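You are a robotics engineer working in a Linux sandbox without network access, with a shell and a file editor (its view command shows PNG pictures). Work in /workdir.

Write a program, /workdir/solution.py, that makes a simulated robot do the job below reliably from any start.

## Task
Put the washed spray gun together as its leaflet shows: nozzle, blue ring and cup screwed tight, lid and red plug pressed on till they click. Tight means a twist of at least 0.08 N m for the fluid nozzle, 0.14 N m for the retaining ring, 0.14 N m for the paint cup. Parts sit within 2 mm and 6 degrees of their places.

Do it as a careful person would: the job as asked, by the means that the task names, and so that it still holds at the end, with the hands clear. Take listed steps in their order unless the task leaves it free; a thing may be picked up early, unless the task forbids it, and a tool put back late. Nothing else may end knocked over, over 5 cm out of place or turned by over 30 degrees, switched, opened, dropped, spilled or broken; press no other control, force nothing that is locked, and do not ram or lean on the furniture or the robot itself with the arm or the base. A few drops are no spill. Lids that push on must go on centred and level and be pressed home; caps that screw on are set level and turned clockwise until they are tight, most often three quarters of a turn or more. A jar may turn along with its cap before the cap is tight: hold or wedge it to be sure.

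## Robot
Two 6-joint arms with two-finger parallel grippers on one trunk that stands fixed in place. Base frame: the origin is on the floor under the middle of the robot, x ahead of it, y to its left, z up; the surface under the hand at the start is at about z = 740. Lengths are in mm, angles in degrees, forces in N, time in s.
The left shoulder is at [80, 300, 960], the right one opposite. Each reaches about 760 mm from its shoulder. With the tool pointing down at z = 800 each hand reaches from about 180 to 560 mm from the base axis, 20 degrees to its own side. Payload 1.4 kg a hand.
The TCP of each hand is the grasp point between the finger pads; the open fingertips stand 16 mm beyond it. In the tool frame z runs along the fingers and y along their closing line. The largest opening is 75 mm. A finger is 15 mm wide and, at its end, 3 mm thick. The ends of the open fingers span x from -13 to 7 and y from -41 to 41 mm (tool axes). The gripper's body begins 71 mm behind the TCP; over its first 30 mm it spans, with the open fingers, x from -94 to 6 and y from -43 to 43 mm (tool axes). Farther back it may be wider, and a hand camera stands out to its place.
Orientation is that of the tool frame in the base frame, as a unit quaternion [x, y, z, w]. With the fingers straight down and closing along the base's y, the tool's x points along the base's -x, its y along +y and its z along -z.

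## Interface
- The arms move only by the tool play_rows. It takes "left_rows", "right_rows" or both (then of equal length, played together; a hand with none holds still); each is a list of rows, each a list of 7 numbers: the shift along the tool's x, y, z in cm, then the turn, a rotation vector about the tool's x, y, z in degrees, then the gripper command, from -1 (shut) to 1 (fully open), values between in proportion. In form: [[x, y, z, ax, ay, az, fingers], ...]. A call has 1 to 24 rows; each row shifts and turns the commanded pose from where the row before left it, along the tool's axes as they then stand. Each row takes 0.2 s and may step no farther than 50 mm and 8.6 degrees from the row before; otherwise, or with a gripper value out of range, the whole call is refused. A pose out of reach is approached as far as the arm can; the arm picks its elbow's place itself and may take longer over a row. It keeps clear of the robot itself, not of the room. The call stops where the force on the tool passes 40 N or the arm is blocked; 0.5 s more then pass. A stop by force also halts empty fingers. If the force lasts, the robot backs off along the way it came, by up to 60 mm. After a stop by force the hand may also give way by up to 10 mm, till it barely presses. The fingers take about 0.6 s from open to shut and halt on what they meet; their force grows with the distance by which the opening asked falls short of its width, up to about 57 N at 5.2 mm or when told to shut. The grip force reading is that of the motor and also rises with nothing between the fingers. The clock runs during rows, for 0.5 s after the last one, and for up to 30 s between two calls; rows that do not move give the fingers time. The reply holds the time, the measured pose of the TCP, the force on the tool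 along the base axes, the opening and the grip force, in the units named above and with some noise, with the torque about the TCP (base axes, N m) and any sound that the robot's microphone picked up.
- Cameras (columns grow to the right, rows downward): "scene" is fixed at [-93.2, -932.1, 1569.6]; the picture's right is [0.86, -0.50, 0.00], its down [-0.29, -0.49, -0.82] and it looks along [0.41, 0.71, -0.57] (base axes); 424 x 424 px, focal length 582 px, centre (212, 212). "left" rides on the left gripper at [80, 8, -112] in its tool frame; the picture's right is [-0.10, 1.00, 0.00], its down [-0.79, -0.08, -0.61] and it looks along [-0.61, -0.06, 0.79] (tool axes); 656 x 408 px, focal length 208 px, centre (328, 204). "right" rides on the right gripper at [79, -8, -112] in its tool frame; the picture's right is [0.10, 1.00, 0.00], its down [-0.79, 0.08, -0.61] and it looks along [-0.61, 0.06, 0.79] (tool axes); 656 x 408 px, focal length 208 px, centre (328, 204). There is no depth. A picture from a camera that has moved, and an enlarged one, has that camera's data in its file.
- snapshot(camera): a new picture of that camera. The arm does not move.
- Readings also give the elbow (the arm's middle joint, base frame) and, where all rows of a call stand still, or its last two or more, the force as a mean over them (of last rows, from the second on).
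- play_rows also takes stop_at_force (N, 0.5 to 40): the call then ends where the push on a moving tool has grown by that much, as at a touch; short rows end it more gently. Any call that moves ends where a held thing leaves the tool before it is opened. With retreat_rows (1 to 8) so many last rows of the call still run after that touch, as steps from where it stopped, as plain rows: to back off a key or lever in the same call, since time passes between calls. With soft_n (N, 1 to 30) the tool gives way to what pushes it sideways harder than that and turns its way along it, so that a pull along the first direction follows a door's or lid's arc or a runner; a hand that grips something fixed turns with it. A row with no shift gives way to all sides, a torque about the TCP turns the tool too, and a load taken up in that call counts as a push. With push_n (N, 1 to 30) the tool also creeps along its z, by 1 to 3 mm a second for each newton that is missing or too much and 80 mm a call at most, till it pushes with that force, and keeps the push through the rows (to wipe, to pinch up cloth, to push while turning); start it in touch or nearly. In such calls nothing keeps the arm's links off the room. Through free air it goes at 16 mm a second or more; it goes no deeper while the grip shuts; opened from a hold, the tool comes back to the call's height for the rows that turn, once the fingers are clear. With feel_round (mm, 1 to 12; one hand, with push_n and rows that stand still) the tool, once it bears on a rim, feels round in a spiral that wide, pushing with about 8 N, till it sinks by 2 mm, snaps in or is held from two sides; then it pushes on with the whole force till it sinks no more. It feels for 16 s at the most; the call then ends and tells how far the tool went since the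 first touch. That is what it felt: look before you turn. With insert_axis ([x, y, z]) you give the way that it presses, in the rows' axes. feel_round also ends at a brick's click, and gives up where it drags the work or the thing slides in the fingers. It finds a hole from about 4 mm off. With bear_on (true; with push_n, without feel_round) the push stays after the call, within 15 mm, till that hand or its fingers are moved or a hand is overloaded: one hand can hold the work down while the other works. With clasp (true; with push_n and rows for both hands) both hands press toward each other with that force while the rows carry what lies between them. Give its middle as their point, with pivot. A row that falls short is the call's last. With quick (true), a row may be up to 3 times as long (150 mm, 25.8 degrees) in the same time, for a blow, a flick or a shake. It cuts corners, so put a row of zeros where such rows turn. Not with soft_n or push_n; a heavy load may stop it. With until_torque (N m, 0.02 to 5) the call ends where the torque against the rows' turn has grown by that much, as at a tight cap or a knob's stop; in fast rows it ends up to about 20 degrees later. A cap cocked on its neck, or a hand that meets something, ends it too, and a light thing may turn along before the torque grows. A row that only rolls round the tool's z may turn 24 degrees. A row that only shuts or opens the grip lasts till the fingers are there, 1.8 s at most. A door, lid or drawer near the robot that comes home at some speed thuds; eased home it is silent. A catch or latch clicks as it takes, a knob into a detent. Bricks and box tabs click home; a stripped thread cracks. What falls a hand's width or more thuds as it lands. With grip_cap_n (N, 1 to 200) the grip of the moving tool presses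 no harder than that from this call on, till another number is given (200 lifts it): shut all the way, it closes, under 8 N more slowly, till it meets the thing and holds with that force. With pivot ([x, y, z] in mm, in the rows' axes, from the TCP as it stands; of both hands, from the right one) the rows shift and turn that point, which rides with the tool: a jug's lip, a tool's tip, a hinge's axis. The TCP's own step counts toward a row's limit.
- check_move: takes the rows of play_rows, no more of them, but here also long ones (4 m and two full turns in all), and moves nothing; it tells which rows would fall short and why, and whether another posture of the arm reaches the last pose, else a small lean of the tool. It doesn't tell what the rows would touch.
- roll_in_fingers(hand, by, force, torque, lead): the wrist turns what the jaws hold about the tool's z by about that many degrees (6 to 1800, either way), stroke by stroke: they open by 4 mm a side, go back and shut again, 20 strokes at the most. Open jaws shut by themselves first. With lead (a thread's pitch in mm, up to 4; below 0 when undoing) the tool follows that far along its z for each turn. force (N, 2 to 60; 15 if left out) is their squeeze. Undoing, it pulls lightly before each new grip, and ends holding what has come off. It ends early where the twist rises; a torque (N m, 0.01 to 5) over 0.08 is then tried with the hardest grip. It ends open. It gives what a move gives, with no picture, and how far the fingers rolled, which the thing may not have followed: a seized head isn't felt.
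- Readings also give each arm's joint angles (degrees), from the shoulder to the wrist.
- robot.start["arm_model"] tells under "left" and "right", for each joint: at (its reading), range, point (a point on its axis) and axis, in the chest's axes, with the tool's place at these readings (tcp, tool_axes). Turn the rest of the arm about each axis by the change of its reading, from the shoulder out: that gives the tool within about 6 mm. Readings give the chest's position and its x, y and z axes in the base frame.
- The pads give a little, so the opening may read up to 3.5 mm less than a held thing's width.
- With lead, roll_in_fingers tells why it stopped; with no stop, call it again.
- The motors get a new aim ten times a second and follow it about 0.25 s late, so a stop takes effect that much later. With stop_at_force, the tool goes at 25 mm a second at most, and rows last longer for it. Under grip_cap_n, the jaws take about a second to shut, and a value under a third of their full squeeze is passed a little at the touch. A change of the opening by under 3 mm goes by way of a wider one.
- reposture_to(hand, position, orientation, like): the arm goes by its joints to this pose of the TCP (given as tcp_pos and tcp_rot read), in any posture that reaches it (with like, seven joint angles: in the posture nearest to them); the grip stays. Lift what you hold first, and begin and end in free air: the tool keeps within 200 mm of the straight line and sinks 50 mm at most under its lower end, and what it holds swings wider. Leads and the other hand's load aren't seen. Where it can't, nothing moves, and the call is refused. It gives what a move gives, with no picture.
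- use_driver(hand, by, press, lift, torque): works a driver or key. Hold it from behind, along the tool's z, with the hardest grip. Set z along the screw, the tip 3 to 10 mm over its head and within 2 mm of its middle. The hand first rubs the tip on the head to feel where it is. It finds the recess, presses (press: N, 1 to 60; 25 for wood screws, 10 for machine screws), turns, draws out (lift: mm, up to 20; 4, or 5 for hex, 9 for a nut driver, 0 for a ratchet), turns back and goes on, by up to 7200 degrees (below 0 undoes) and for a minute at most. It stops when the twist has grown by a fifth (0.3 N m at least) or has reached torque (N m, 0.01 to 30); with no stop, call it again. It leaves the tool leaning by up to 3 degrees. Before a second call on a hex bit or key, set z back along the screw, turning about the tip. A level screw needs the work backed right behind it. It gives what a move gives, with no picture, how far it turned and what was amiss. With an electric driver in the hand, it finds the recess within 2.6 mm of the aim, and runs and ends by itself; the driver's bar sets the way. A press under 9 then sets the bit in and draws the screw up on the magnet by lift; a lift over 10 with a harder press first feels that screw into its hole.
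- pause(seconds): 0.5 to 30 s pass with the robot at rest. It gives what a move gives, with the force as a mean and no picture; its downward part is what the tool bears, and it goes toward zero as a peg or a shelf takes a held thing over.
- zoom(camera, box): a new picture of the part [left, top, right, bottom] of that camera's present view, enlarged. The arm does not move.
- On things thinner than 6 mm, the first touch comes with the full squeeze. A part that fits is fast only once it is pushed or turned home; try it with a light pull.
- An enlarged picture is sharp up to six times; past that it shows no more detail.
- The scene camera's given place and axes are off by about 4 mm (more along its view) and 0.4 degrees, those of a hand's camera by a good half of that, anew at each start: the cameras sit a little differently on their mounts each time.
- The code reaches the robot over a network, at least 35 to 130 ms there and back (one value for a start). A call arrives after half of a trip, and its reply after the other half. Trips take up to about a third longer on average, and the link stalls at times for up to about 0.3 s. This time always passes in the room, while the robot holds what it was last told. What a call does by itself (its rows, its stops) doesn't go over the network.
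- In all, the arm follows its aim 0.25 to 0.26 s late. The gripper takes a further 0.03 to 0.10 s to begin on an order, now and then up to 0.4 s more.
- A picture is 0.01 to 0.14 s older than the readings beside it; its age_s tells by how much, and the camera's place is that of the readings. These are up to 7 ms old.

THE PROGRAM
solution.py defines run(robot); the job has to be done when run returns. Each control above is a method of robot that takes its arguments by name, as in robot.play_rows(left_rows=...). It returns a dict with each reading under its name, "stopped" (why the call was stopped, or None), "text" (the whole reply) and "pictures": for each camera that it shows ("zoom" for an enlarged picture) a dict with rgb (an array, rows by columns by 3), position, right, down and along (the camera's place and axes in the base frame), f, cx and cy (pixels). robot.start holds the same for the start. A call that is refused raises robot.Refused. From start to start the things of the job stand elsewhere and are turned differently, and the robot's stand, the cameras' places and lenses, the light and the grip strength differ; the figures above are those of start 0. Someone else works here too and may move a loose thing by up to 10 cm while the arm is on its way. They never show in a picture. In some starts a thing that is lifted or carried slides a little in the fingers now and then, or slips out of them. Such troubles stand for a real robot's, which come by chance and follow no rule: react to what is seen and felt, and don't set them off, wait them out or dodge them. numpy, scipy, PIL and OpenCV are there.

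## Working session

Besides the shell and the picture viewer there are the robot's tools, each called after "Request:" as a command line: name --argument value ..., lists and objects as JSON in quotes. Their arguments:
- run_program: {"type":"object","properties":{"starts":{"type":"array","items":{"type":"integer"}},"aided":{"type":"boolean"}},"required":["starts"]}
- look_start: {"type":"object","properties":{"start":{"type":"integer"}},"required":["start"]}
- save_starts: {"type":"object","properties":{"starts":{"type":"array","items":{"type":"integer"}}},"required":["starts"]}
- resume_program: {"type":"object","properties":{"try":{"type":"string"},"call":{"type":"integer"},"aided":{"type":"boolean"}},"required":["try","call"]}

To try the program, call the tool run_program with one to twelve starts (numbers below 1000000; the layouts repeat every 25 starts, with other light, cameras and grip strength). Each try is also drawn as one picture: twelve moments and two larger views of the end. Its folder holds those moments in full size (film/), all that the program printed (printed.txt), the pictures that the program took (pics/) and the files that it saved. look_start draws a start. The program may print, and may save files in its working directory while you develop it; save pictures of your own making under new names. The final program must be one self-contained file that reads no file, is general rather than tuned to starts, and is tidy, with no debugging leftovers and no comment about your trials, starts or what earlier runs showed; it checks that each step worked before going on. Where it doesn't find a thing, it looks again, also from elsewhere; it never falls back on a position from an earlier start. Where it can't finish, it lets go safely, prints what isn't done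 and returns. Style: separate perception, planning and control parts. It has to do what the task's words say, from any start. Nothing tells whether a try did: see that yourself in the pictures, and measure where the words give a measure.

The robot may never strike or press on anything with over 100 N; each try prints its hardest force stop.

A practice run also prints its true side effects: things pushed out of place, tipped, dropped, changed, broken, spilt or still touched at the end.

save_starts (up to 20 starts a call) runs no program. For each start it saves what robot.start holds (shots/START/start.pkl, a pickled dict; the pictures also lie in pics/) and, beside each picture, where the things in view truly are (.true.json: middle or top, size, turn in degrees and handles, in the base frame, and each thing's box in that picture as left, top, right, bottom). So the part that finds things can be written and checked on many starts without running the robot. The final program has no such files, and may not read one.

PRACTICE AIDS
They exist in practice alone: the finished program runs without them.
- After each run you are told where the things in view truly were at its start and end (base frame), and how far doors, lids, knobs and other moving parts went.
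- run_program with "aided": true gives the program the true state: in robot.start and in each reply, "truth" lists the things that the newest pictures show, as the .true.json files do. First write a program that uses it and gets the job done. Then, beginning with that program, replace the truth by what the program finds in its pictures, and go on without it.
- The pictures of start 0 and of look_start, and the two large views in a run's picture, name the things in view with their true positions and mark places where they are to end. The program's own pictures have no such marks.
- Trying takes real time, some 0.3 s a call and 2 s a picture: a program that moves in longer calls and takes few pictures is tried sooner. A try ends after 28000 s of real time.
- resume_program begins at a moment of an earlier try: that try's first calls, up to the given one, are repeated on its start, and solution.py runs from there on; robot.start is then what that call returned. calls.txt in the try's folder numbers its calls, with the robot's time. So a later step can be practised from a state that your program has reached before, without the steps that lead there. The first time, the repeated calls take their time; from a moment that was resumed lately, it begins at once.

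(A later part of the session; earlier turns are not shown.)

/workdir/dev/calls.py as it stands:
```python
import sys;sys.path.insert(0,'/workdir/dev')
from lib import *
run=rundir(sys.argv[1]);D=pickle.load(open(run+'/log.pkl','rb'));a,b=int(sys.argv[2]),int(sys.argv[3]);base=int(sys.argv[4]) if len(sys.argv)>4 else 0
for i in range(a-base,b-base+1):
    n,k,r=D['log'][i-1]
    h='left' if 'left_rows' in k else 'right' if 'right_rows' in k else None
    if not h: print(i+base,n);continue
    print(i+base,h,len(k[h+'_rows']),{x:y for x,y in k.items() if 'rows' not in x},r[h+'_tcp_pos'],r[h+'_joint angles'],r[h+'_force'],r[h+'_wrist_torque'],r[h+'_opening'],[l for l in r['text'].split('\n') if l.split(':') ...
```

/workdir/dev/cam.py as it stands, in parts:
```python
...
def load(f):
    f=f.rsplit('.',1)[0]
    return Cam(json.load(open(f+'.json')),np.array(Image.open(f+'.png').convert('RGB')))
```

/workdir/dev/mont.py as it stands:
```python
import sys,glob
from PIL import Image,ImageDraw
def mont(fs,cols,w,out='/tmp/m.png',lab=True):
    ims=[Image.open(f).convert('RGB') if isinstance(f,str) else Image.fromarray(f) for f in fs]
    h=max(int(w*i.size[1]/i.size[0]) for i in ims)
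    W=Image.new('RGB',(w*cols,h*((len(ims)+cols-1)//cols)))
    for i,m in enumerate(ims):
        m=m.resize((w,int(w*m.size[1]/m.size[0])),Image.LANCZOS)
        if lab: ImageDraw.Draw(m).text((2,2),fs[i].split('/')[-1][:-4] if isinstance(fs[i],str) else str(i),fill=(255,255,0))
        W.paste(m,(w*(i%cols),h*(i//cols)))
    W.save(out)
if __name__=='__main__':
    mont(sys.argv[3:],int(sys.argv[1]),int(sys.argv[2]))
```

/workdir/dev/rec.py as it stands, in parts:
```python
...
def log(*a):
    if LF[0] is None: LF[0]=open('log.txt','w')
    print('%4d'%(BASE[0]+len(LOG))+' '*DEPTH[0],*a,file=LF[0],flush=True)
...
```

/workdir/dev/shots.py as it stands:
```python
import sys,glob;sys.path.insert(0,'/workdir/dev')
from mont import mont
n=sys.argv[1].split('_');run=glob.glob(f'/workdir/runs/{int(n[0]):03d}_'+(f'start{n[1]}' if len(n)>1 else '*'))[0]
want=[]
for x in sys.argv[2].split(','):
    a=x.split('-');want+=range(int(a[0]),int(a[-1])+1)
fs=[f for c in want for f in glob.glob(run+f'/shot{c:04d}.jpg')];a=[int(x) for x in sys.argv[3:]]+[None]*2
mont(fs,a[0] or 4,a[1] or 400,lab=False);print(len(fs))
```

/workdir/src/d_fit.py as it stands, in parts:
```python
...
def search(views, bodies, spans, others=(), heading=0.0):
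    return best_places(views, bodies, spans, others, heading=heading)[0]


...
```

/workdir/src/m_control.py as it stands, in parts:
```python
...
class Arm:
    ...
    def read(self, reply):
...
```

```bash
cd /workdir && awk '$1>=765 && $1<=875' runs/055_start137/log.txt | grep -v "anchor" | cut -c1-200
```

```text
 765   relate: strainer [ 0.03  0.21 60.71] tilt [-0.16 -0.09] moved [ 0.03  0.21 -0.09] s0.68 n802 
 765  is_seated: True  F[-0.1  0.2 -2.3] T-0.03 op62.1 
 765 == mark lid call 765 t None cpu 242
 765 MOUNT lid 0
 765  all_in_place [ 376.98 -334.83  735.35]
 767   aim_camera: right True heading -6 dist 240
 768   spot_part: lid right guess [ 376.98 -334.83  735.35] -> [-0.69  2.34 -0.1 ] y0 s0.80 n541 c0.92 
 768  way_to_gun: [right Grasp(lid[ 376.98 -334.83  735.35] y0.0 t0.0 take -6 lean 30 open 69.0 lift [ 0.  0. 44.] put 21 span [-49.  91.])]
 768  pick right Grasp(lid[ 376.98 -334.83  735.35] y0.0 t0.0 take -6 lean 30 open 69.0 lift [ 0.  0. 44.] put 21 span [-49.  91.])
 771   spot_part: lid right guess [ 376.98 -334.83  735.35] -> [-0.3   1.13 -0.39] y0 s0.77 n516 c0.90 
 776   spot_part: lid right guess [ 376.68 -333.7   734.97] -> [-0.66  0.72  0.58] y-0 s0.83 n489 c0.90 
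 777   take: op56.0 F[ 1.3  1.1 -0.1]
 779  pick: None [ -92.15 -190.83  -67.52] tilt [-0.44 -0.  ] F[-0.9 -0.1 -2.3] T-0.02 op56.0 
 779  bring
 781   aim_camera: left True heading -37 dist 330
 783   relate: lid [  1.04   1.65 103.07] tilt [0.11 0.32] moved [ 1.6   1.05 -0.05] s0.72 n719 
 783   between_fingers: True y0.5 roll0.2
 784  bring: None [-0.09  0.02 87.37] tilt [0.34 0.38] F[2.1 2.  2. ] T0.02 op56.0 
 784  set_on
 784   line_up 84.80
 787    relate: lid [-0.39 -0.99 84.16] tilt [-0.15  0.43] moved [ 0.06 -0.01  0.01] s0.66 n708 
 787    between_fingers: True y0.5 roll0.4
 787   line_up: None [-0.39 -0.99 84.16] tilt [-0.15  0.43] F[4.2 0.9 1.1] T0.02 op56.0 
 792      >> stopped in row 1 (right hand): the force on the tool changed by as much as was asked; the commanded pose now lies on the row's line, as far along as the tool go
 792   feel_in: F[-0.4 -0.7 -0.2]
 792   lower: None [ 2.54  2.39 81.42] tilt [-5.86 -4.04] F[-0.4 -0.7 -0.2] T0.04 op56.0 
 794   relate: lid [ 1.19  0.05 81.49] tilt [-0.23 -2.58] moved [-1.29 -0.43  0.31] s0.52 n682 
 794   between_fingers: True y0.5 roll-0.1
 797   relate: lid [-2.12 -1.3  84.52] tilt [ 0.53 -2.19] moved [-0.27 -0.2   0.1 ] s0.51 n683 
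 797   between_fingers: True y0.4 roll0.0
 797   line_up 84.80
 802    relate: lid [-1.35 -0.01 85.18] tilt [-0.68  0.24] moved [-0.45 -0.05 -0.02] s0.59 n686 
 802    between_fingers: True y0.6 roll0.3
 814    relate: lid [-0.92 -0.44 83.26] tilt [1.19 0.08] moved [ 0.11 -0.16  0.16] s0.48 n681 
 814    between_fingers: True y0.3 roll-0.0
 814   line_up: None [-0.92 -0.44 83.26] tilt [1.19 0.08] F[-2.9 -0.4 -0.7] T0.02 op56.0 
 817      >> stopped in row 1 (right hand): the force on the tool changed by as much as was asked; the commanded pose now lies on the row's line, as far along as the tool go
 817   feel_in: F[-2.8 -0.8 -0.2]
 817   lower: None [ 3.02  1.53 82.06] tilt [-6.6  -3.63] F[-2.8 -0.8 -0.2] T0.0 op56.0 
 819   relate: lid [-0.63  0.53 81.97] tilt [-0.45 -1.05] moved [-3.09 -0.33  0.46] s0.54 n644 
 819   between_fingers: True y1.1 roll0.1
 822   relate: lid [-3.58 -0.57 83.9 ] tilt [ 0.12 -0.75] moved [ 0.54  0.2  -0.16] s0.54 n666 
 822   between_fingers: True y1.2 roll0.2
 822   line_up 84.80
 827    relate: lid [-0.95  0.42 84.51] tilt [0.07 0.14] moved [ 0.05 -0.03  0.01] s0.55 n657 
 827    between_fingers: True y1.1 roll0.1
 827   line_up: None [-0.95  0.42 84.51] tilt [0.07 0.14] F[2.6 1.6 1.5] T0.0 op56.0 
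 831      >> stopped in row 1 (right hand): the force on the tool changed by as much as was asked; the commanded pose now lies on the row's line, as far along as the tool go
 831   feel_in: F[1.1 0.2 0.2]
 831   lower: None [ 2.99  2.31 82.55] tilt [-7.83 -3.21] F[1.1 0.2 0.2] T0.01 op56.0 
 833   relate: lid [-0.54  0.46 82.47] tilt [ 0.99 -0.2 ] moved [-3.21  0.08  0.28] s0.55 n597 
 833   between_fingers: True y2.2 roll-0.3
 836   relate: lid [-2.43 -1.28 83.09] tilt [ 1.68 -0.2 ] moved [ 1.88 -0.79 -0.16] s0.59 n593 
 836   between_fingers: True y0.8 roll-0.5
 836   !! set_on the lid does not go on
 836  !! TROUBLE lid the lid does not go on
 836 recover _ False
 838 MOUNT lid 1
 838  bring
 840   aim_camera: left True heading -37 dist 331
 842   relate: lid [ -2.89  -0.1  102.08] tilt [0.92 0.21] moved [ 0.54  0.72 -0.07] s0.58 n604 
 842   between_fingers: True y1.3 roll-0.5
 844  bring: None [-0.13  0.21 88.17] tilt [-0.1  -0.09] F[ 3.4  1.2 -2.3] T-0.06 op56.0 
 844  set_on
 844   line_up 84.80
 850    relate: lid [-0.1   0.03 84.6 ] tilt [-0.15  0.15] moved [0.01 0.23 0.06] s0.60 n605 
 850    between_fingers: True y1.5 roll-0.5
 850   line_up: None [-0.1   0.03 84.6 ] tilt [-0.15  0.15] F[2.5 0.8 0.1] T0.0 op56.0 
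 854      >> stopped in row 3 (right hand): it sank and bears again, or is held from two sides
 854   feel_in: F[-3.  -1.4  3.3]
 858      >> heard: snap
 858      >> stopped in row 3 (right hand): it sank and bears again, or is held from two sides
 858   feel_in: F[-4.9 -2.1  2.4]
 859   lower: None [ 1.01  0.78 65.53] tilt [-0.17 -0.28] F[-4.8 -1.   1.3] T-0.04 op56.0 
 861   relate: lid [-1.61  0.69 67.05] tilt [1.72 0.58] moved [-1.71 -0.43  0.93] s0.54 n534 
 861   between_fingers: True y1.7 roll-0.4
 861  set_on: None [-1.61  0.69 67.05] tilt [1.72 0.58] F[-4.8 -1.   1.3] T-0.04 op56.0 
 861  press_home
 862  press_home: None [-0.64  0.86 67.7 ] tilt [1.91 0.89] F[-0.5  0.6  4. ] T-0.04 op55.9 
 864  let_go: None  F[ 0.3 -0.5 -2.6] T0.06 op68.9 
 864  is_seated
 864   aim_camera: left True heading -37 dist 332
 866   relate: lid [-0.14  0.07 67.25] tilt [-0.55  0.79] moved [-0.14  0.07  0.85] s0.53 n982 
 866  is_seated: True  F[ 0.3 -0.5 -2.6] T0.06 op68.9 
 866 == mark plug call 866 t None cpu 280
 866 MOUNT plug 0
 866  all_in_place [ 613.98 -223.99  741.07]
 868   aim_camera: right True heading 8 dist 240
 869   spot_part: plug right guess [ 613.98 -223.99  741.07] -> [-0.8   1.96 -0.53] y0 s0.70 n221 c0.91 
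 869  way_to_gun: [right Grasp(plug[ 613.98 -223.99  741.07] y0.0 t0.0 take 8 lean 30 open 26.0 lift [ 0.   0.  35.1] put 21 span [-49.  91.])]
 869  pick right Grasp(plug[ 613.98 -223.99  741.07] y0.0 t0.0 take 8 lean 30 open 26.0 lift [ 0.   0.  35.1] put 21 span [-49.  91.])
 872   spot_part: plug right guess [ 613.98 -223.99  741.07] -> [0.2  0.88 0.03] y0 s0.79 n220 c0.90 
```

```bash
cd /workdir && python3 dev/calls.py 55_137 785 795 | cut -c1-220; python3 dev/calls.py 55_137 848 860 | cut -c1-220; python3 - <<'E'
import pickle
d=pickle.load(open('/workdir/runs/055_start137/log.pkl','rb'))
for n in (791,816,830,854,858): print(n,d['log'][n-1][1].keys(),[l for l in d['log'][n-1][2]['text'].split('\n') if not l.startswith(('left_','right_','chest'))])
E
python3 dev/shots.py 55_137 786-797 3 600; python3 dev/shots.py 55_136 379-388 3 600 && cp /tmp/m.png /tmp/m2.png; python3 dev/shots.py 55_137 786-797 3 600
```

```text
785 right 1 {} [473.9, -143.7, 975.8] [21.4, 17.6, 0.0, 88.2, 42.1, 91.4, -1.7] [4.2, 0.9, 1.1] [0.03, 0.01, 0.02] 56.0 []
786 zoom
787 zoom
788 right 3 {'stop_at_force': 15} [474.3, -144.5, 973.2] [21.1, 17.6, 0.0, 88.7, 41.5, 91.0, -1.7] [1.9, 0.8, 1.3] [-0.03, 0.03, 0.0] 56.0 []
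789 right 3 {'stop_at_force': 15} [474.4, -143.5, 972.5] [21.2, 17.4, 0.0, 89.3, 40.8, 91.0, -1.6] [-1.6, -0.5, 3.3] [-0.01, 0.17, -0.03] 56.0 []
790 right 3 {'stop_at_force': 15} [474.3, -143.1, 972.1] [21.3, 17.2, 0.0, 89.7, 40.3, 91.0, -1.6] [1.0, 0.3, 8.3] [0.01, 0.29, 0.05] 56.0 []
791 right 3 {'push_n': 8, 'feel_round': 3, 'insert_axis': [0.5399748912123306, 0.029616049995324693, 0.8411599172826217]} [472.2, -143.8, 970.8] [20.7, 12.3, 0.0, 98.6, 30.8, 89.8, -0.5] [3.2, 0.9, 8.9] [0.17, 0.13, 0.04
792 right 1 {'stop_at_force': 0.5} [474.3, -142.6, 972.9] [20.7, 12.1, 0.0, 98.7, 30.2, 89.5, -0.4] [-0.4, -0.7, -0.2] [0.03, -0.05, 0.04] 56.0 []
793 zoom
794 zoom
795 right 4 {'stop_at_force': 20} [471.5, -143.5, 976.2] [20.7, 12.0, 0.0, 97.7, 32.0, 89.6, -0.4] [-1.9, -1.0, -2.3] [-0.01, -0.01, 0.03] 56.0 []
848 right 1 {} [471.2, -143.8, 976.8] [21.9, 2.1, 0.0, 117.8, 6.2, 92.3, -2.1] [2.5, 0.8, 0.1] [0.04, 0.01, 0.0] 56.0 []
849 zoom
850 zoom
851 right 3 {'stop_at_force': 15} [470.9, -143.8, 973.6] [21.9, 2.2, 0.0, 118.4, 5.5, 92.4, -1.8] [-4.0, -1.4, -0.8] [0.05, -0.02, 0.04] 56.0 []
852 right 3 {'stop_at_force': 15} [472.4, -143.8, 973.4] [21.8, 2.3, 0.0, 118.6, 4.8, 92.4, -1.8] [-0.7, 0.2, 2.8] [-0.04, 0.09, -0.02] 56.0 []
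853 right 3 {'stop_at_force': 15} [472.5, -143.1, 972.6] [21.9, 2.3, 0.0, 119.0, 4.1, 92.4, -1.7] [-2.2, -1.4, 7.4] [0.03, 0.27, 0.04] 56.0 []
854 right 3 {'push_n': 8, 'feel_round': 3, 'insert_axis': [0.8130097274628364, 0.048941530172231636, 0.5801895463339595]} [475.0, -140.4, 965.2] [22.2, 2.9, 0.0, 121.5, -0.6, 92.9, -1.3] [-3.0, -1.4, 3.3] [0.01, 0.0, 0.0
855 right 3 {'stop_at_force': 15} [475.7, -142.7, 965.8] [21.7, 3.2, 0.0, 120.1, 1.5, 92.2, -1.6] [2.3, 1.6, 0.5] [-0.02, -0.02, -0.04] 56.2 []
856 right 3 {'stop_at_force': 15} [476.0, -142.9, 964.9] [21.7, 3.3, 0.0, 120.4, 1.0, 92.2, -1.6] [0.2, 0.7, 4.4] [0.04, -0.05, -0.03] 56.2 []
857 right 3 {'stop_at_force': 15} [475.1, -140.6, 963.9] [22.0, 3.2, 0.0, 120.9, 0.3, 92.3, -1.5] [-2.1, -1.8, 8.6] [-0.01, 0.01, 0.03] 56.2 []
858 right 3 {'push_n': 8, 'feel_round': 3, 'insert_axis': [0.8242212724736198, 0.04340887660536584, 0.5646015970875639]} [469.9, -143.5, 957.6] [22.3, 0.4, 0.0, 131.3, -14.7, 93.3, -1.6] [-4.9, -2.1, 2.4] [-0.01, 0.07, 0
859 right 3 {'stop_at_force': 15} [471.9, -144.1, 957.0] [21.8, 3.4, 0.0, 121.3, 1.2, 92.4, -1.5] [-4.8, -1.0, 1.3] [0.0, -0.23, -0.04] 56.0 []
860 zoom
791 dict_keys(['right_rows', 'push_n', 'feel_round', 'insert_axis']) ['t: 1442.5', "right joints allow a turn about the tool's z of: [120.0, -120.0]", 'the right tool went since the first touch: [-0.6, -0.7, -1.2]']
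816 dict_keys(['right_rows', 'push_n', 'feel_round', 'insert_axis']) ['t: 1480.6', "right joints allow a turn about the tool's z of: [120.0, -120.0]", 'the right tool went since the first touch: [-0.2, -0.1, -1.4]']
830 dict_keys(['right_rows', 'push_n', 'feel_round', 'insert_axis']) ['t: 1510.6', "right joints allow a turn about the tool's z of: [120.0, -120.0]", 'the right tool went since the first touch: [-1.1, -0.9, -1.0]']
854 dict_keys(['right_rows', 'push_n', 'feel_round', 'insert_axis']) ['t: 1544.4', "right joints allow a turn about the tool's z of: [120.0, -120.0]", 'the right tool went since the first touch: [3.0, 1.7, -8.3]', 'stopped in row 3 (right hand): it sank and bears again, or is held from two sides; the commanded pose is now the measured one']
858 dict_keys(['right_rows', 'push_n', 'feel_round', 'insert_axis']) ['t: 1560.0', "right joints allow a turn about the tool's z of: [120.0, -120.0]", 'the right tool went since the first touch: [-5.2, -1.6, -8.3]', 'heard: snap', 'stopped in row 3 (right hand): it sank and bears again, or is held from two sides; the commanded pose is now the measured one']
6
3
6
```

View /tmp/m.png

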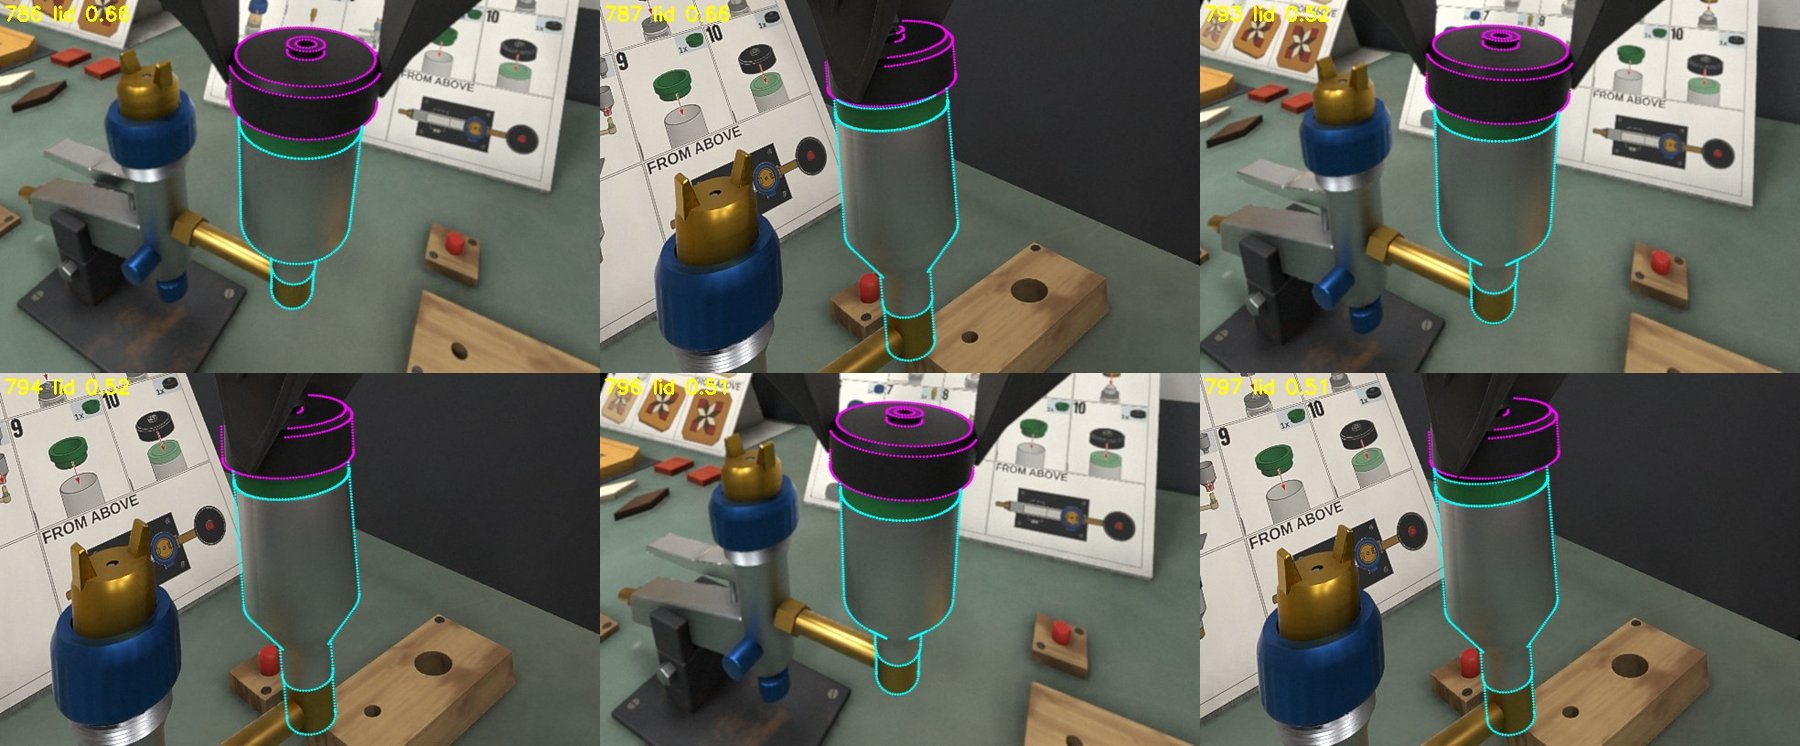

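View /tmp/m2.png

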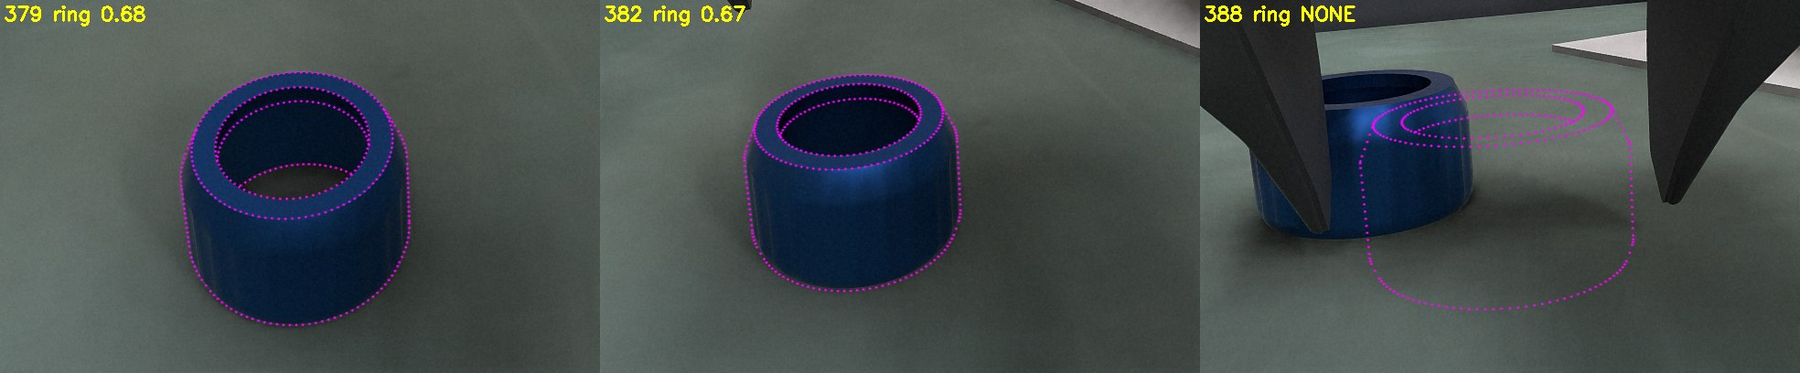

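```bash
cd /workdir && python3 - <<'E'
import glob,re,collections
st=collections.defaultdict(list)
for f in sorted(glob.glob('runs/04[5-9]*/log.txt')+glob.glob('runs/05[245]*/log.txt')):
    cur=None
    L=open(f).read().split('\n')
    if any('SLIP PLAN' in l for l in L): continue
    d=collections.defaultdict(lambda:[0,0,[]])
    for l in L:
        m=re.search(r'MOUNT (.*) \d',l)
        if m: cur=m.group(1)
        if ' lower:' in l: d[cur][0]+=1
        if ' feel_in:' in l: d[cur][1]+=1
    for k,v in d.items(): st[k].append((f.split('/')[1],v[0],v[1]))
for k,v in st.items():
    print(k,len(v),'lowers',collections.Counter(x[1] for x in v),'feel',collections.Counter(x[2] for x in v),[x[0] for x in v if x[1]>1])
E
for r in 054_start123 054_start124 054_start125 054_start126 055_start131 055_start132 055_start133 055_start134 055_start139 055_start142; do echo == $r; awk '/MOUNT lid/{p=1} /MOUNT plug/{p=0} p' runs/$r/log.txt | grep -E "line_up:|lower:|feel_in|set_on:|is_seated:|way_to_gun" | cut -c1-170; done
```

```text
gasket 42 lowers Counter({1: 37, 2: 4, 3: 1}) feel Counter({0: 42}) ['045_start30', '045_start65', '052_start118', '054_start130', '054_start143']
baffle 42 lowers Counter({1: 42}) feel Counter({0: 41, 1: 1}) []
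nozzle 42 lowers Counter({1: 42}) feel Counter({0: 40, 1: 2}) []
air cap 42 lowers Counter({1: 41, 2: 1}) feel Counter({0: 41, 1: 1}) ['055_start139']
ring 42 lowers Counter({1: 40, 2: 2}) feel Counter({0: 35, 1: 5, 3: 1, 2: 1}) ['054_start124', '055_start137']
filter 42 lowers Counter({1: 42}) feel Counter({0: 42}) []
cup 42 lowers Counter({1: 41, 2: 1}) feel Counter({0: 36, 1: 6}) ['052_start116']
strainer 42 lowers Counter({1: 42}) feel Counter({0: 42}) []
lid 42 lowers Counter({1: 39, 2: 2, 4: 1}) feel Counter({1: 23, 0: 13, 2: 5, 5: 1}) ['052_start112', '052_start119', '055_start137']
plug 42 lowers Counter({1: 42}) feel Counter({0: 42}) []
== 054_start123
 629  way_to_gun: [right Grasp(lid[ 324.69 -193.28  734.22] y-0.0 t0.0 take 22 lean 30 open 69.0 lift [ 0.  0. 44.] put 21 span [-49.  91.])]
 648   line_up: None [-0.8  -0.02 85.25] tilt [0.16 0.21] F[-2.1 -0.4  0.3] T-0.05 op54.8 
 656   lower: None [ 1.23  0.68 67.94] tilt [-0.41 -0.22] F[2.1 0.6 6.6] T0.0 op54.8 
 658  set_on: None [ 1.42  0.41 67.77] tilt [-0.97 -0.4 ] F[2.1 0.6 6.6] T0.0 op54.8 
 665  is_seated: True  F[-2.7 -1.4 -2.6] T0.03 op69.6 
== 054_start124
 729  way_to_gun: [right Grasp(lid[ 323.44 -248.84  735.79] y0.0 t0.0 take 11 lean 30 open 69.0 lift [ 0.  0. 44.] put 21 span [-49.  91.])]
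 748   line_up: None [-0.07  0.34 84.88] tilt [-0.18  0.22] F[3.  1.2 1.8] T0.0 op55.9 
 756   lower: None [ 1.69  0.33 67.31] tilt [-0.4  -0.25] F[1.  0.3 3.8] T0.02 op55.9 
 758  set_on: None [ 0.97  0.11 67.84] tilt [-0.92 -0.61] F[1.  0.3 3.8] T0.02 op55.9 
 765  is_seated: True  F[-3.1 -1.1 -2.8] T-0.01 op69.4 
== 054_start125
 624  way_to_gun: [right Grasp(lid[ 327.68 -321.22  734.11] y0.0 t0.0 take -5 lean 30 open 69.0 lift [ 0.  0. 44.] put 21 span [-49.  91.])]
 649   line_up: None [-0.56 -0.87 84.13] tilt [ 0.15 -0.09] F[-3.9 -2.  -1.6] T0.06 op55.9 
 657   lower: None [ 1.05  0.89 67.33] tilt [-0.48 -0.22] F[1.9 1.1 5.1] T0.01 op55.9 
 659  set_on: None [ 0.87  0.11 67.64] tilt [-0.27 -0.5 ] F[1.9 1.1 5.1] T0.01 op55.9 
 667  is_seated: True  F[-1.1 -0.6 -1.2] T-0.01 op69.4 
== 054_start126
 663  way_to_gun: [right Grasp(lid[ 355.93 -335.58  734.63] y0.0 t0.0 take -7 lean 30 open 69.0 lift [ 0.  0. 44.] put 21 span [-49.  91.])]
 689   line_up: None [-1.03 -0.7  84.77] tilt [0.11 0.21] F[2.7 0.  1. ] T-0.02 op56.1 
 693   feel_in: F[-0.1  0.   2.9]
 695   feel_in: F[-0.7 -0.8  2.9]
 696   lower: None [ 0.72  0.06 66.1 ] tilt [-0.54 -0.07] F[ 0.1 -0.7  4.5] T0.0 op56.1 
 698  set_on: None [ 0.32  0.09 66.97] tilt [0.2 0.1] F[ 0.1 -0.7  4.5] T0.0 op56.1 
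 703  is_seated: True  F[-2.  -1.4 -2.5] T0.03 op68.6 
== 055_start131
 653  way_to_gun: [right Grasp(lid[ 309.26 -277.38  737.37] y0.0 t0.0 take 5 lean 25 open 69.0 lift [ 0.  0. 44.] put 21 span [-49.  91.])]
 676   line_up: None [-1.05 -0.33 83.35] tilt [-0.31 -0.23] F[2.  0.7 1.4] T0.0 op55.3 
 680   feel_in: F[-1.  -0.6  2. ]
 681   lower: None [ 1.08  0.   65.31] tilt [-0.41  0.11] F[-6.  -1.3  0.1] T-0.02 op54.7 
 683  set_on: None [ 0.5   0.15 66.91] tilt [0.16 0.1 ] F[-6.  -1.3  0.1] T-0.02 op54.7 
 688  is_seated: True  F[-3.6 -1.2 -2.1] T-0.02 op68.5 
== 055_start132
 706  way_to_gun: [right Grasp(lid[ 329.   -257.22  735.09] y-0.0 t0.0 take 9 lean 30 open 69.0 lift [ 0.  0. 44.] put 16 span [-49.  81.])]
 729   line_up: None [-0.52 -0.69 83.8 ] tilt [-0.46 -0.01] F[4.6 2.8 1.5] T-0.02 op54.2 
 733   feel_in: F[-4.7 -0.6 -1.2]
 735   lower: None [ 1.62 -0.26 67.  ] tilt [ 0.22 -0.2 ] F[-0.8  0.9  5.6] T-0.04 op54.2 
 737  set_on: None [ 0.37  0.12 68.46] tilt [ 1.57 -0.05] F[-0.8  0.9  5.6] T-0.04 op54.2 
 745  is_seated: True  F[-0.5  0.6 -0.4] T0.01 op69.0 
== 055_start133
 688  way_to_gun: [right Grasp(lid[ 435.27 -341.62  735.96] y0.0 t0.0 take -6 lean 30 open 69.0 lift [ 0.  0. 44.] put 21 span [-49.  91.])]
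 713   line_up: None [-0.22 -0.21 84.49] tilt [-0.08 -0.04] F[-5.  -2.4 -1.6] T-0.04 op56.1 
 721   lower: None [ 1.12  0.22 67.85] tilt [-0.44 -0.15] F[-1.3  0.1  5.8] T-0.02 op56.1 
 723  set_on: None [ 1.03  0.33 68.02] tilt [-0.59 -0.35] F[-1.3  0.1  5.8] T-0.02 op56.1 
 729  is_seated: True  F[-0.7 -0.8 -2.2] T0.01 op68.7 
== 055_start134
 639  way_to_gun: [right Grasp(lid[ 368.19 -293.16  736.07] y-0.0 t0.0 take 1 lean 30 open 69.0 lift [ 0.  0. 44.] put 21 span [-49.  91.])]
 662   line_up: None [-0.21 -1.19 85.03] tilt [-0.03 -0.19] F[-3.7 -1.3 -0.5] T0.01 op55.2 
 665   feel_in: F[-1.6 -0.7  2.5]
 666   lower: None [ 1.87  0.55 66.46] tilt [-0.98 -0.16] F[-4.2 -1.5  0.9] T-0.04 op54.7 
 668  set_on: None [ 0.65  0.2  68.41] tilt [1.3 0.7] F[-4.2 -1.5  0.9] T-0.04 op54.7 
 675  is_seated: True  F[3.1 1.4 0.9] T-0.01 op69.6 
== 055_start139
 738  way_to_gun: [right Grasp(lid[ 321.39 -278.32  734.56] y0.0 t0.0 take 5 lean 30 open 69.0 lift [ 0.  0. 44.] put 21 span [-49.  91.])]
 773   line_up: None [-0.89 -0.68 84.99] tilt [ 0.17 -0.04] F[-3.5 -1.7 -2.4] T0.01 op55.8 
 779   feel_in: F[-0.3 -0.6  2.8]
 780   lower: None [ 0.58  0.05 67.13] tilt [-0.23  0.  ] F[-5.3 -1.8  4.6] T0.04 op55.6 
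 782  set_on: None [-0.1  -0.01 67.37] tilt [0.3  0.32] F[-5.3 -1.8  4.6] T0.04 op55.6 
 787  is_seated: True  F[0.6 0.  0.4] T0.01 op69.5 
== 055_start142
 746  way_to_gun: [right Grasp(lid[ 357.65 -275.58  733.25] y0.0 t0.0 take 5 lean 30 open 69.0 lift [ 0.  0. 44.] put 21 span [-49.  91.])]
 767   line_up: None [-0.51 -0.88 84.99] tilt [0.04 0.24] F[1.6 1.5 0.9] T0.02 op55.9 
 775   lower: None [ 1.65  0.42 68.05] tilt [-0.6  -0.16] F[3.5 0.5 4.9] T-0.01 op55.9 
 777  set_on: None [ 0.71  0.19 68.18] tilt [-0.31 -0.31] F[3.5 0.5 4.9] T-0.01 op55.9 
 785  is_seated: True  F[-2.6 -0.8 -2.1] T-0.02 op68.8 
```

```bash
cd /workdir && awk '$1>=518' runs/055_start141/log.txt | grep -E "way_to|pick|spot_part|take|TROUBLE|>>|settle|recover|lay_down|abandon|spot_fallen: nozzle" | cut -c1-230 | head -60; python3 dev/calls.py 55_141 632 646 | cut -c1-200; python3 dev/calls.py 55_141 722 741 | cut -c1-200
```

```text
 570    spot_part: ring left guess [538.24 124.41 733.76] -> [0.17 1.27 0.46] y0 s0.66 n497 c0.85 
 572    spot_part: air cap left guess [391.89 105.84 735.12] -> [-0.72 -0.03 -0.7 ] y115 s0.73 n434 c0.80 
 575    spot_part: strainer right guess [ 390.79 -158.14  733.25] -> [ 0.47 -0.49  0.18] y0 s0.88 n471 c0.87 
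 577    spot_part: plug right guess [ 613.3  -223.34  739.72] -> [ 0.18 -2.88  0.1 ] y0 s0.76 n157 c0.93 
 579    spot_part: filter right guess [ 529.22 -235.28  745.92] -> [-0.42 -0.7   0.33] y-0 s0.77 n153 c0.89 
 581    spot_part: lid right guess [ 357.61 -279.83  733.36] -> [-0.05  0.23  0.02] y-0 s0.91 n537 c0.90 
 583    spot_part: cup right guess [ 528.85 -291.29  741.19] -> [-0.03  0.39  0.45] y-0 s0.69 n505 c0.91 
 586    spot_part: nozzle left guess [473.24  67.62 734.13] -> [ 4.33 -1.28 -0.18] y16 s0.44 n363 c0.79 
 588    spot_part: nozzle left guess [473.24  67.62 734.13] -> NONE (Fit(nozzle[473.62  59.29 734.89] y48.9 t0.0 s0.36 n363) c0.79) 
 588    spot_fallen: nozzle [473.24  67.62 734.13] Fit(nozzle[465.95  66.37 750.51] y167.6 t133.7 s0.50 n328.5) h1 
 590    spot_part: nozzle left guess [473.24  67.62 734.13] -> NONE (Fit(nozzle[477.34  66.53 734.41] y54.3 t0.0 s0.42 n370) c0.75) 
 590    spot_fallen: nozzle [473.24  67.62 734.13] Fit(nozzle[479.74  72.06 747.44] y-179.0 t119.6 s0.49 n368.6666666666667) h-155 
 593    spot_part: nozzle right guess [ 431.3  -421.06  734.13] -> NONE (Fit(nozzle[ 416.5  -427.22  734.06] y-2.2 t0.0 s0.39 n369) c0.67) 
 595    spot_part: nozzle right guess [ 431.3  -421.06  734.13] -> NONE (Fit(nozzle[ 427.09 -425.99  734.16] y12.4 t0.0 s0.34 n366) c0.67) 
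 595    spot_fallen: nozzle [ 431.3  -421.06  734.13] Fit(nozzle[ 408.98 -431.94  755.58] y110.0 t89.9 s0.45 n378.5) h20 
 597    spot_part: nozzle right guess [ 431.3  -421.06  734.13] -> NONE (Fit(nozzle[ 428.48 -410.68  733.48] y40.4 t0.0 s0.41 n363) c0.61) 
 597    spot_fallen: nozzle [ 431.3  -421.06  734.13] Fit(nozzle[ 422.62 -447.23  746.51] y14.1 t80.9 s0.42 n360.0) h96 
 599    spot_part: nozzle right guess [554.45  -7.09 734.13] -> NONE (Fit(nozzle[555.78  -8.99 734.18] y34.9 t0.0 s0.28 n382) c0.76) 
 601    spot_part: nozzle right guess [554.45  -7.09 734.13] -> NONE (Fit(nozzle[550.36 -11.54 734.09] y9.9 t0.0 s0.33 n389) c0.76) 
 601    spot_fallen: nozzle [554.45  -7.09 734.13] Fit(nozzle[549.15 -11.69 755.47] y-177.7 t134.8 s0.42 n370.5) h-166 
 604    spot_part: nozzle left guess [554.45  -7.09 734.13] -> NONE (Fit(nozzle[554.96 -14.18 734.9 ] y43.2 t0.0 s0.35 n378) c0.90) 
 604    spot_fallen: nozzle [554.45  -7.09 734.13] None 
 606    spot_part: nozzle left guess [463.51 420.   734.13] -> [ 6.9   5.39 -0.08] y-0 s0.44 n372 c0.93 
 608    spot_part: nozzle left guess [463.51 420.   734.13] -> NONE (Fit(nozzle[465.53 418.81 734.61] y29.4 t0.0 s0.41 n380) c0.93) 
 608    spot_fallen: nozzle [463.51 420.   734.13] Fit(nozzle[467.42 435.06 741.59] y81.5 t43.5 s0.56 n339.0) h45 
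 610    spot_part: nozzle left guess [463.51 420.   734.13] -> [-3.05 11.17 -0.3 ] y53 s0.42 n374 c0.82 
 610    spot_fallen: nozzle [463.51 420.   734.13] Fit(nozzle[470.39 441.71 768.36] y172.2 t141.3 s0.51 n374.6666666666667) h-136 
 613    spot_part: nozzle right guess [ 391.16 -158.74  734.13] -> NONE (Fit(nozzle[ 389.89 -160.51  734.42] y35.2 t0.0 s0.33 n194) c0.93) 
 615    spot_part: nozzle right guess [ 391.16 -158.74  734.13] -> NONE (Fit(nozzle[ 392.96 -160.97  734.59] y14.9 t0.0 s0.35 n198) c0.93) 
 615    spot_fallen: nozzle [ 391.16 -158.74  734.13] Fit(nozzle[ 379.1  -174.07  740.8 ] y9.3 t45.3 s0.50 n101.0) h47 
 617    spot_part: nozzle right guess [ 391.16 -158.74  734.13] -> NONE (Fit(nozzle[ 392.02 -155.54  734.38] y54.7 t0.0 s0.38 n243) c0.31) 
 617    spot_fallen: nozzle [ 391.16 -158.74  734.13] Fit(nozzle[ 372.33 -162.81  740.67] y73.3 t44.1 s0.47 n156.0) h16 
 620    spot_part: nozzle left guess [474.06  67.84 734.13] -> [ 2.74 -0.61  0.25] y14 s0.44 n360 c0.79 
 622    spot_part: nozzle left guess [474.06  67.84 734.13] -> NONE (Fit(nozzle[474.    58.51 734.41] y51.6 t0.0 s0.36 n364) c0.79) 
 622    spot_fallen: nozzle [474.06  67.84 734.13] Fit(nozzle[477.99  69.71 746.42] y176.8 t110.4 s0.52 n361.0) h-163 
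 624    spot_part: nozzle left guess [474.06  67.84 734.13] -> NONE (Fit(nozzle[475.46  67.71 734.83] y41.9 t0.0 s0.41 n366) c0.79) 
 624    spot_fallen: nozzle [474.06  67.84 734.13] Fit(nozzle[479.74  71.07 746.77] y-176.0 t113.9 s0.51 n369.3333333333333) h-162 
 627    spot_part: nozzle right guess [ 552.77 -115.07  734.13] -> NONE (Fit(nozzle[ 548.71 -117.81  733.62] y9.4 t0.0 s0.33 n381) c0.61) 
 629    spot_part: nozzle right guess [ 552.77 -115.07  734.13] -> NONE (Fit(nozzle[ 541.08 -111.68  733.93] y52.7 t0.0 s0.27 n368) c0.61) 
 629    spot_fallen: nozzle [ 552.77 -115.07  734.13] None 
 629  way_to_gun: None
 629  way_to_gun: None
 629  way_to_gun: None
 629  way_to_gun: [left Grasp(nozzle[356.01   8.29 746.77] y-140.3 t113.9 take -126 lean -34 open 31.0 lift [ 0.    0.   32.68] put -41 span [-101.   19.])]
 629  way_to_move: [left Grasp(nozzle[479.74  71.07 746.77] y-176.0 t113.9 take -72 lean 50 open 34.4 lift [-7.57 22.91 40.21] put 0 span []) Grasp(nozzle[356.01   8.29 746.77] y-140.3 t113.9 take -36 lean 50 open 34.4 lift [ 0.  
 629  pick left Grasp(nozzle[479.74  71.07 746.77] y-176.0 t113.9 take -72 lean 50 open 34.4 lift [-7.57 22.91 40.21] put 0 span [])
 634   spot_part: nozzle left guess [479.74  71.07 746.77] -> [-0.09 -0.48  0.62] y-173 s0.47 n360 c0.66 
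 638   spot_part: nozzle left guess [479.65  70.59 747.39] -> [-0.4   1.19  0.4 ] y-171 s0.53 n411 c0.66 
 641   take: op19.5 F[-4.1  2.3  3.6]
 642      >> stopped in row 3 (left hand): the force on the tool changed by as much as was asked; the commanded pose now lies on the row's line, as far along as the tool got
 643      >> stopped in row 4 (left hand): the force on the tool changed by as much as was asked; the commanded pose now lies on the row's line, as far along as the tool got
 644      >> stopped in row 3 (left hand): the force on the tool changed by as much as was asked; the commanded pose now lies on the row's line, as far along as the tool got
 644   !! pick something is in the hand's way
 644  !! TROUBLE nozzle something is in the hand's way
 644 recover _ True
 645     >> stopped in row 3 (left hand): the held thing left the tool
 645  !! recover the part slipped out of the fingers
 700    spot_part: ring left guess [538.24 124.41 733.76] -> [0.24 1.58 0.49] y0 s0.66 n497 c0.85 
 702    spot_part: air cap left guess [391.89 105.84 735.12] -> [-0.95 -0.39 -0.41] y115 s0.75 n436 c0.82 
 705    spot_part: strainer right guess [ 390.79 -158.14  733.25] -> [ 0.02  0.08 -0.67] y0 s0.88 n472 c0.87 
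632 left 24 {} [464.9, 158.4, 854.2] [10.5, 21.3, 0.0, 116.9, 7.2, 58.7, -34.0] [-1.6, 0.2, 0.8] [0.03, 0.11, 0.03] 35.0 []
633 left 7 {} [463.4, 97.6, 799.6] [16.3, 33.4, 0.0, 116.1, -5.1, 51.4, -42.0] [-2.4, 0.3, 1.8] [0.02, 0.02, 0.04] 35.0 []
634 zoom
635 left 2 {} [465.1, 97.3, 800.9] [16.0, 33.8, 0.0, 115.2, -4.1, 50.3, -43.2] [0.5, -0.2, 0.6] [0.05, 0.04, 0.06] 35.0 []
636 left 11 {'stop_at_force': 15.0} [468.9, 73.3, 762.9] [19.0, 41.7, 0.0, 113.1, -11.7, 51.7, -40.1] [-3.3, 0.9, 1.5] [0.01, 0.01, -0.05] 35.0 []
637 left 1 {} [470.5, 72.4, 760.7] [19.1, 42.4, 0.0, 112.6, -11.9, 51.8, -39.7] [-4.1, 1.7, 2.2] [-0.03, 0.06, 0.0] 35.0 []
638 zoom
639 left 1 {} [472.9, 75.3, 761.9] [18.5, 42.5, 0.0, 111.6, -10.0, 50.7, -41.8] [-0.6, 0.8, 1.5] [0.01, 0.03, 0.03] 35.0 []
640 left 1 {} [470.6, 74.7, 760.1] [18.7, 42.6, 0.0, 111.8, -10.1, 50.8, -42.2] [0.7, 0.1, 3.0] [-0.02, 0.03, -0.02] 35.0 []
641 left 2 {'grip_cap_n': 20} [470.2, 74.5, 759.5] [18.6, 42.7, 0.0, 111.6, -9.6, 50.6, -42.5] [-4.1, 2.3, 3.6] [-0.1, 0.11, -0.31] 19.5 []
642 left 5 {'stop_at_force': 15.0} [471.3, 76.5, 760.2] [18.4, 42.6, 0.0, 111.9, -10.0, 50.5, -43.7] [2.8, 0.1, -3.2] [0.01, 0.15, -0.35] 19.2 []
643 left 5 {'stop_at_force': 15.0} [472.1, 77.2, 760.3] [18.4, 42.5, 0.0, 111.9, -9.8, 50.7, -44.7] [0.9, -0.8, -1.8] [0.05, 0.05, -0.33] 19.0 []
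644 left 5 {'stop_at_force': 15.0} [472.6, 77.5, 760.2] [18.4, 42.4, 0.0, 112.1, -9.9, 50.8, -45.6] [1.8, -1.6, -3.4] [-0.03, 0.15, -0.46] 18.5 []
645 left 8 {} [473.8, 78.8, 763.8] [18.3, 41.8, 0.0, 112.0, -9.4, 51.1, -45.2] [-3.2, 0.8, 0.8] [-0.03, -0.09, -0.14] 15.0 []
646 left 2 {'grip_cap_n': 200} [473.5, 79.0, 764.0] [18.3, 41.7, 0.0, 112.1, -9.3, 51.2, -45.5] [2.1, -0.4, -1.5] [0.04, 0.0, 0.02] 74.5 []
722 left 15 {} [485.5, 68.9, 803.8] [19.0, 51.4, 0.0, 74.7, 48.0, 47.5, -82.5] [-5.6, 1.2, 0.5] [0.03, -0.03, 0.01] 47.5 []
723 zoom
724 left 2 {} [484.6, 68.0, 801.9] [19.0, 51.6, 0.0, 74.7, 48.0, 47.2, -83.2] [-5.1, 0.7, 0.3] [0.06, -0.03, 0.02] 47.5 []
725 left 10 {'stop_at_force': 15.0} [484.7, 68.0, 762.4] [19.0, 56.1, 0.0, 76.1, 42.4, 47.1, -83.2] [2.7, 0.4, 1.5] [0.1, 0.01, -0.02] 47.5 []
726 left 1 {} [484.8, 68.1, 759.4] [18.9, 56.2, 0.0, 76.7, 41.3, 47.0, -82.7] [0.1, 0.0, 1.0] [0.04, 0.02, 0.02] 47.5 []
727 zoom
728 left 2 {'grip_cap_n': 20} [475.5, 69.3, 758.3] [19.0, 56.5, 0.0, 76.5, 43.7, 46.6, -83.0] [1.4, 2.2, 2.1] [-0.05, -0.07, -0.16] 21.8 []
729 left 5 {'stop_at_force': 15.0} [476.6, 72.3, 759.3] [19.1, 56.3, 0.0, 76.0, 44.6, 48.1, -83.1] [0.6, -1.3, -2.3] [0.06, -0.13, 0.06] 21.8 []
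730 left 5 {'stop_at_force': 15.0} [476.8, 73.1, 759.3] [19.0, 56.3, 0.0, 76.1, 44.6, 47.9, -83.1] [-7.4, -1.8, -4.1] [0.11, -0.19, 0.05] 21.8 []
731 left 5 {'stop_at_force': 15.0} [476.7, 72.7, 759.3] [18.9, 56.4, 0.0, 76.0, 44.6, 47.6, -83.1] [-0.2, -1.2, -2.7] [-0.07, -0.34, 0.19] 21.8 []
732 left 8 {} [478.4, 74.9, 765.1] [19.4, 55.3, 0.0, 75.7, 45.5, 50.2, -82.8] [8.1, -12.4, -29.4] [0.5, -0.11, 0.21] 21.8 []
733 left 8 {} [478.2, 74.6, 761.4] [19.9, 55.6, 0.0, 75.8, 45.1, 51.5, -82.5] [3.0, -4.2, -7.6] [0.08, -0.36, 0.16] 21.8 []
734 left 3 {'stop_at_force': 8} [478.0, 74.9, 760.3] [19.9, 55.7, 0.0, 75.8, 45.1, 51.4, -82.6] [-0.5, -4.1, -4.0] [0.25, -0.03, 0.03] 21.8 []
735 left 2 {'stop_at_force': 8} [477.9, 74.6, 760.6] [19.9, 55.6, 0.0, 75.8, 45.0, 51.4, -82.6] [3.5, -4.6, -3.8] [0.24, 0.1, -0.05] 21.8 []
736 left 2 {'stop_at_force': 8} [477.8, 74.5, 760.6] [19.9, 55.6, 0.0, 75.8, 45.0, 51.4, -82.5] [4.1, -3.4, -4.5] [0.28, 0.18, -0.03] 21.8 []
737 left 2 {'grip_cap_n': 200} [477.5, 74.7, 760.2] [19.9, 55.7, 0.0, 75.8, 45.1, 51.4, -82.5] [-0.6, -0.7, 0.2] [-0.03, -0.01, 0.0] 46.8 []
738 left 7 {} [478.6, 77.6, 804.8] [19.5, 51.0, 0.0, 73.8, 51.9, 51.1, -82.9] [0.0, -1.4, -2.2] [0.01, -0.02, 0.03] 46.8 []
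739 left 2 {'grip_cap_n': 200} [479.3, 76.2, 806.4] [19.6, 51.1, 0.0, 73.3, 52.1, 51.1, -82.8] [-1.0, 0.3, -1.4] [0.0, -0.03, 0.01] 56.8 []
740 left 7 {} [479.8, 76.3, 848.6] [19.5, 47.7, 0.0, 69.4, 59.1, 51.1, -82.9] [0.3, 0.0, -2.8] [-0.03, -0.05, 0.0] 56.8 []
741 left 18 {} [306.7, 341.6, 1008.6] [-10.5, -23.6, 0.0, 119.3, 53.3, 87.4, -4.3] [2.2, 0.3, 2.3] [-0.02, 0.09, -0.04] 56.8 []
```

```bash
cd /workdir && grep -l "EVENT slip" runs/*/log.txt | while read f; do if ! grep -q "SLIP PLAN" $f; then echo $f $(grep -c "EVENT slip" $f) $(grep -m1 "TROUBLE.*slipped" $f | cut -c1-50) $(tail -1 $f | grep -o "'[a-z ]*'" | wc -l); fi; done; for r in runs/*/log.txt; do grep -q "SLIP PLAN" $r || echo $r; done | wc -l; python3 dev/shots.py 55_141 632-641 3 600
```

```text
runs/034_start11/log.txt 1 190 !! TROUBLE nozzle the part slipped out of th 2
runs/035_start10/log.txt 1 10
runs/041_start77/log.txt 1 508 !! TROUBLE ring the part slipped out of the 4
runs/045_start45/log.txt 2 204 !! TROUBLE nozzle the part slipped out of th 10
runs/052_start117/log.txt 1 396 !! TROUBLE ring the part slipped out of the 10
runs/052_start118/log.txt 1 686 !! TROUBLE strainer the part slipped out of 10
runs/055_start141/log.txt 2 199 !! TROUBLE nozzle the part slipped out of th 2
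107
2
```

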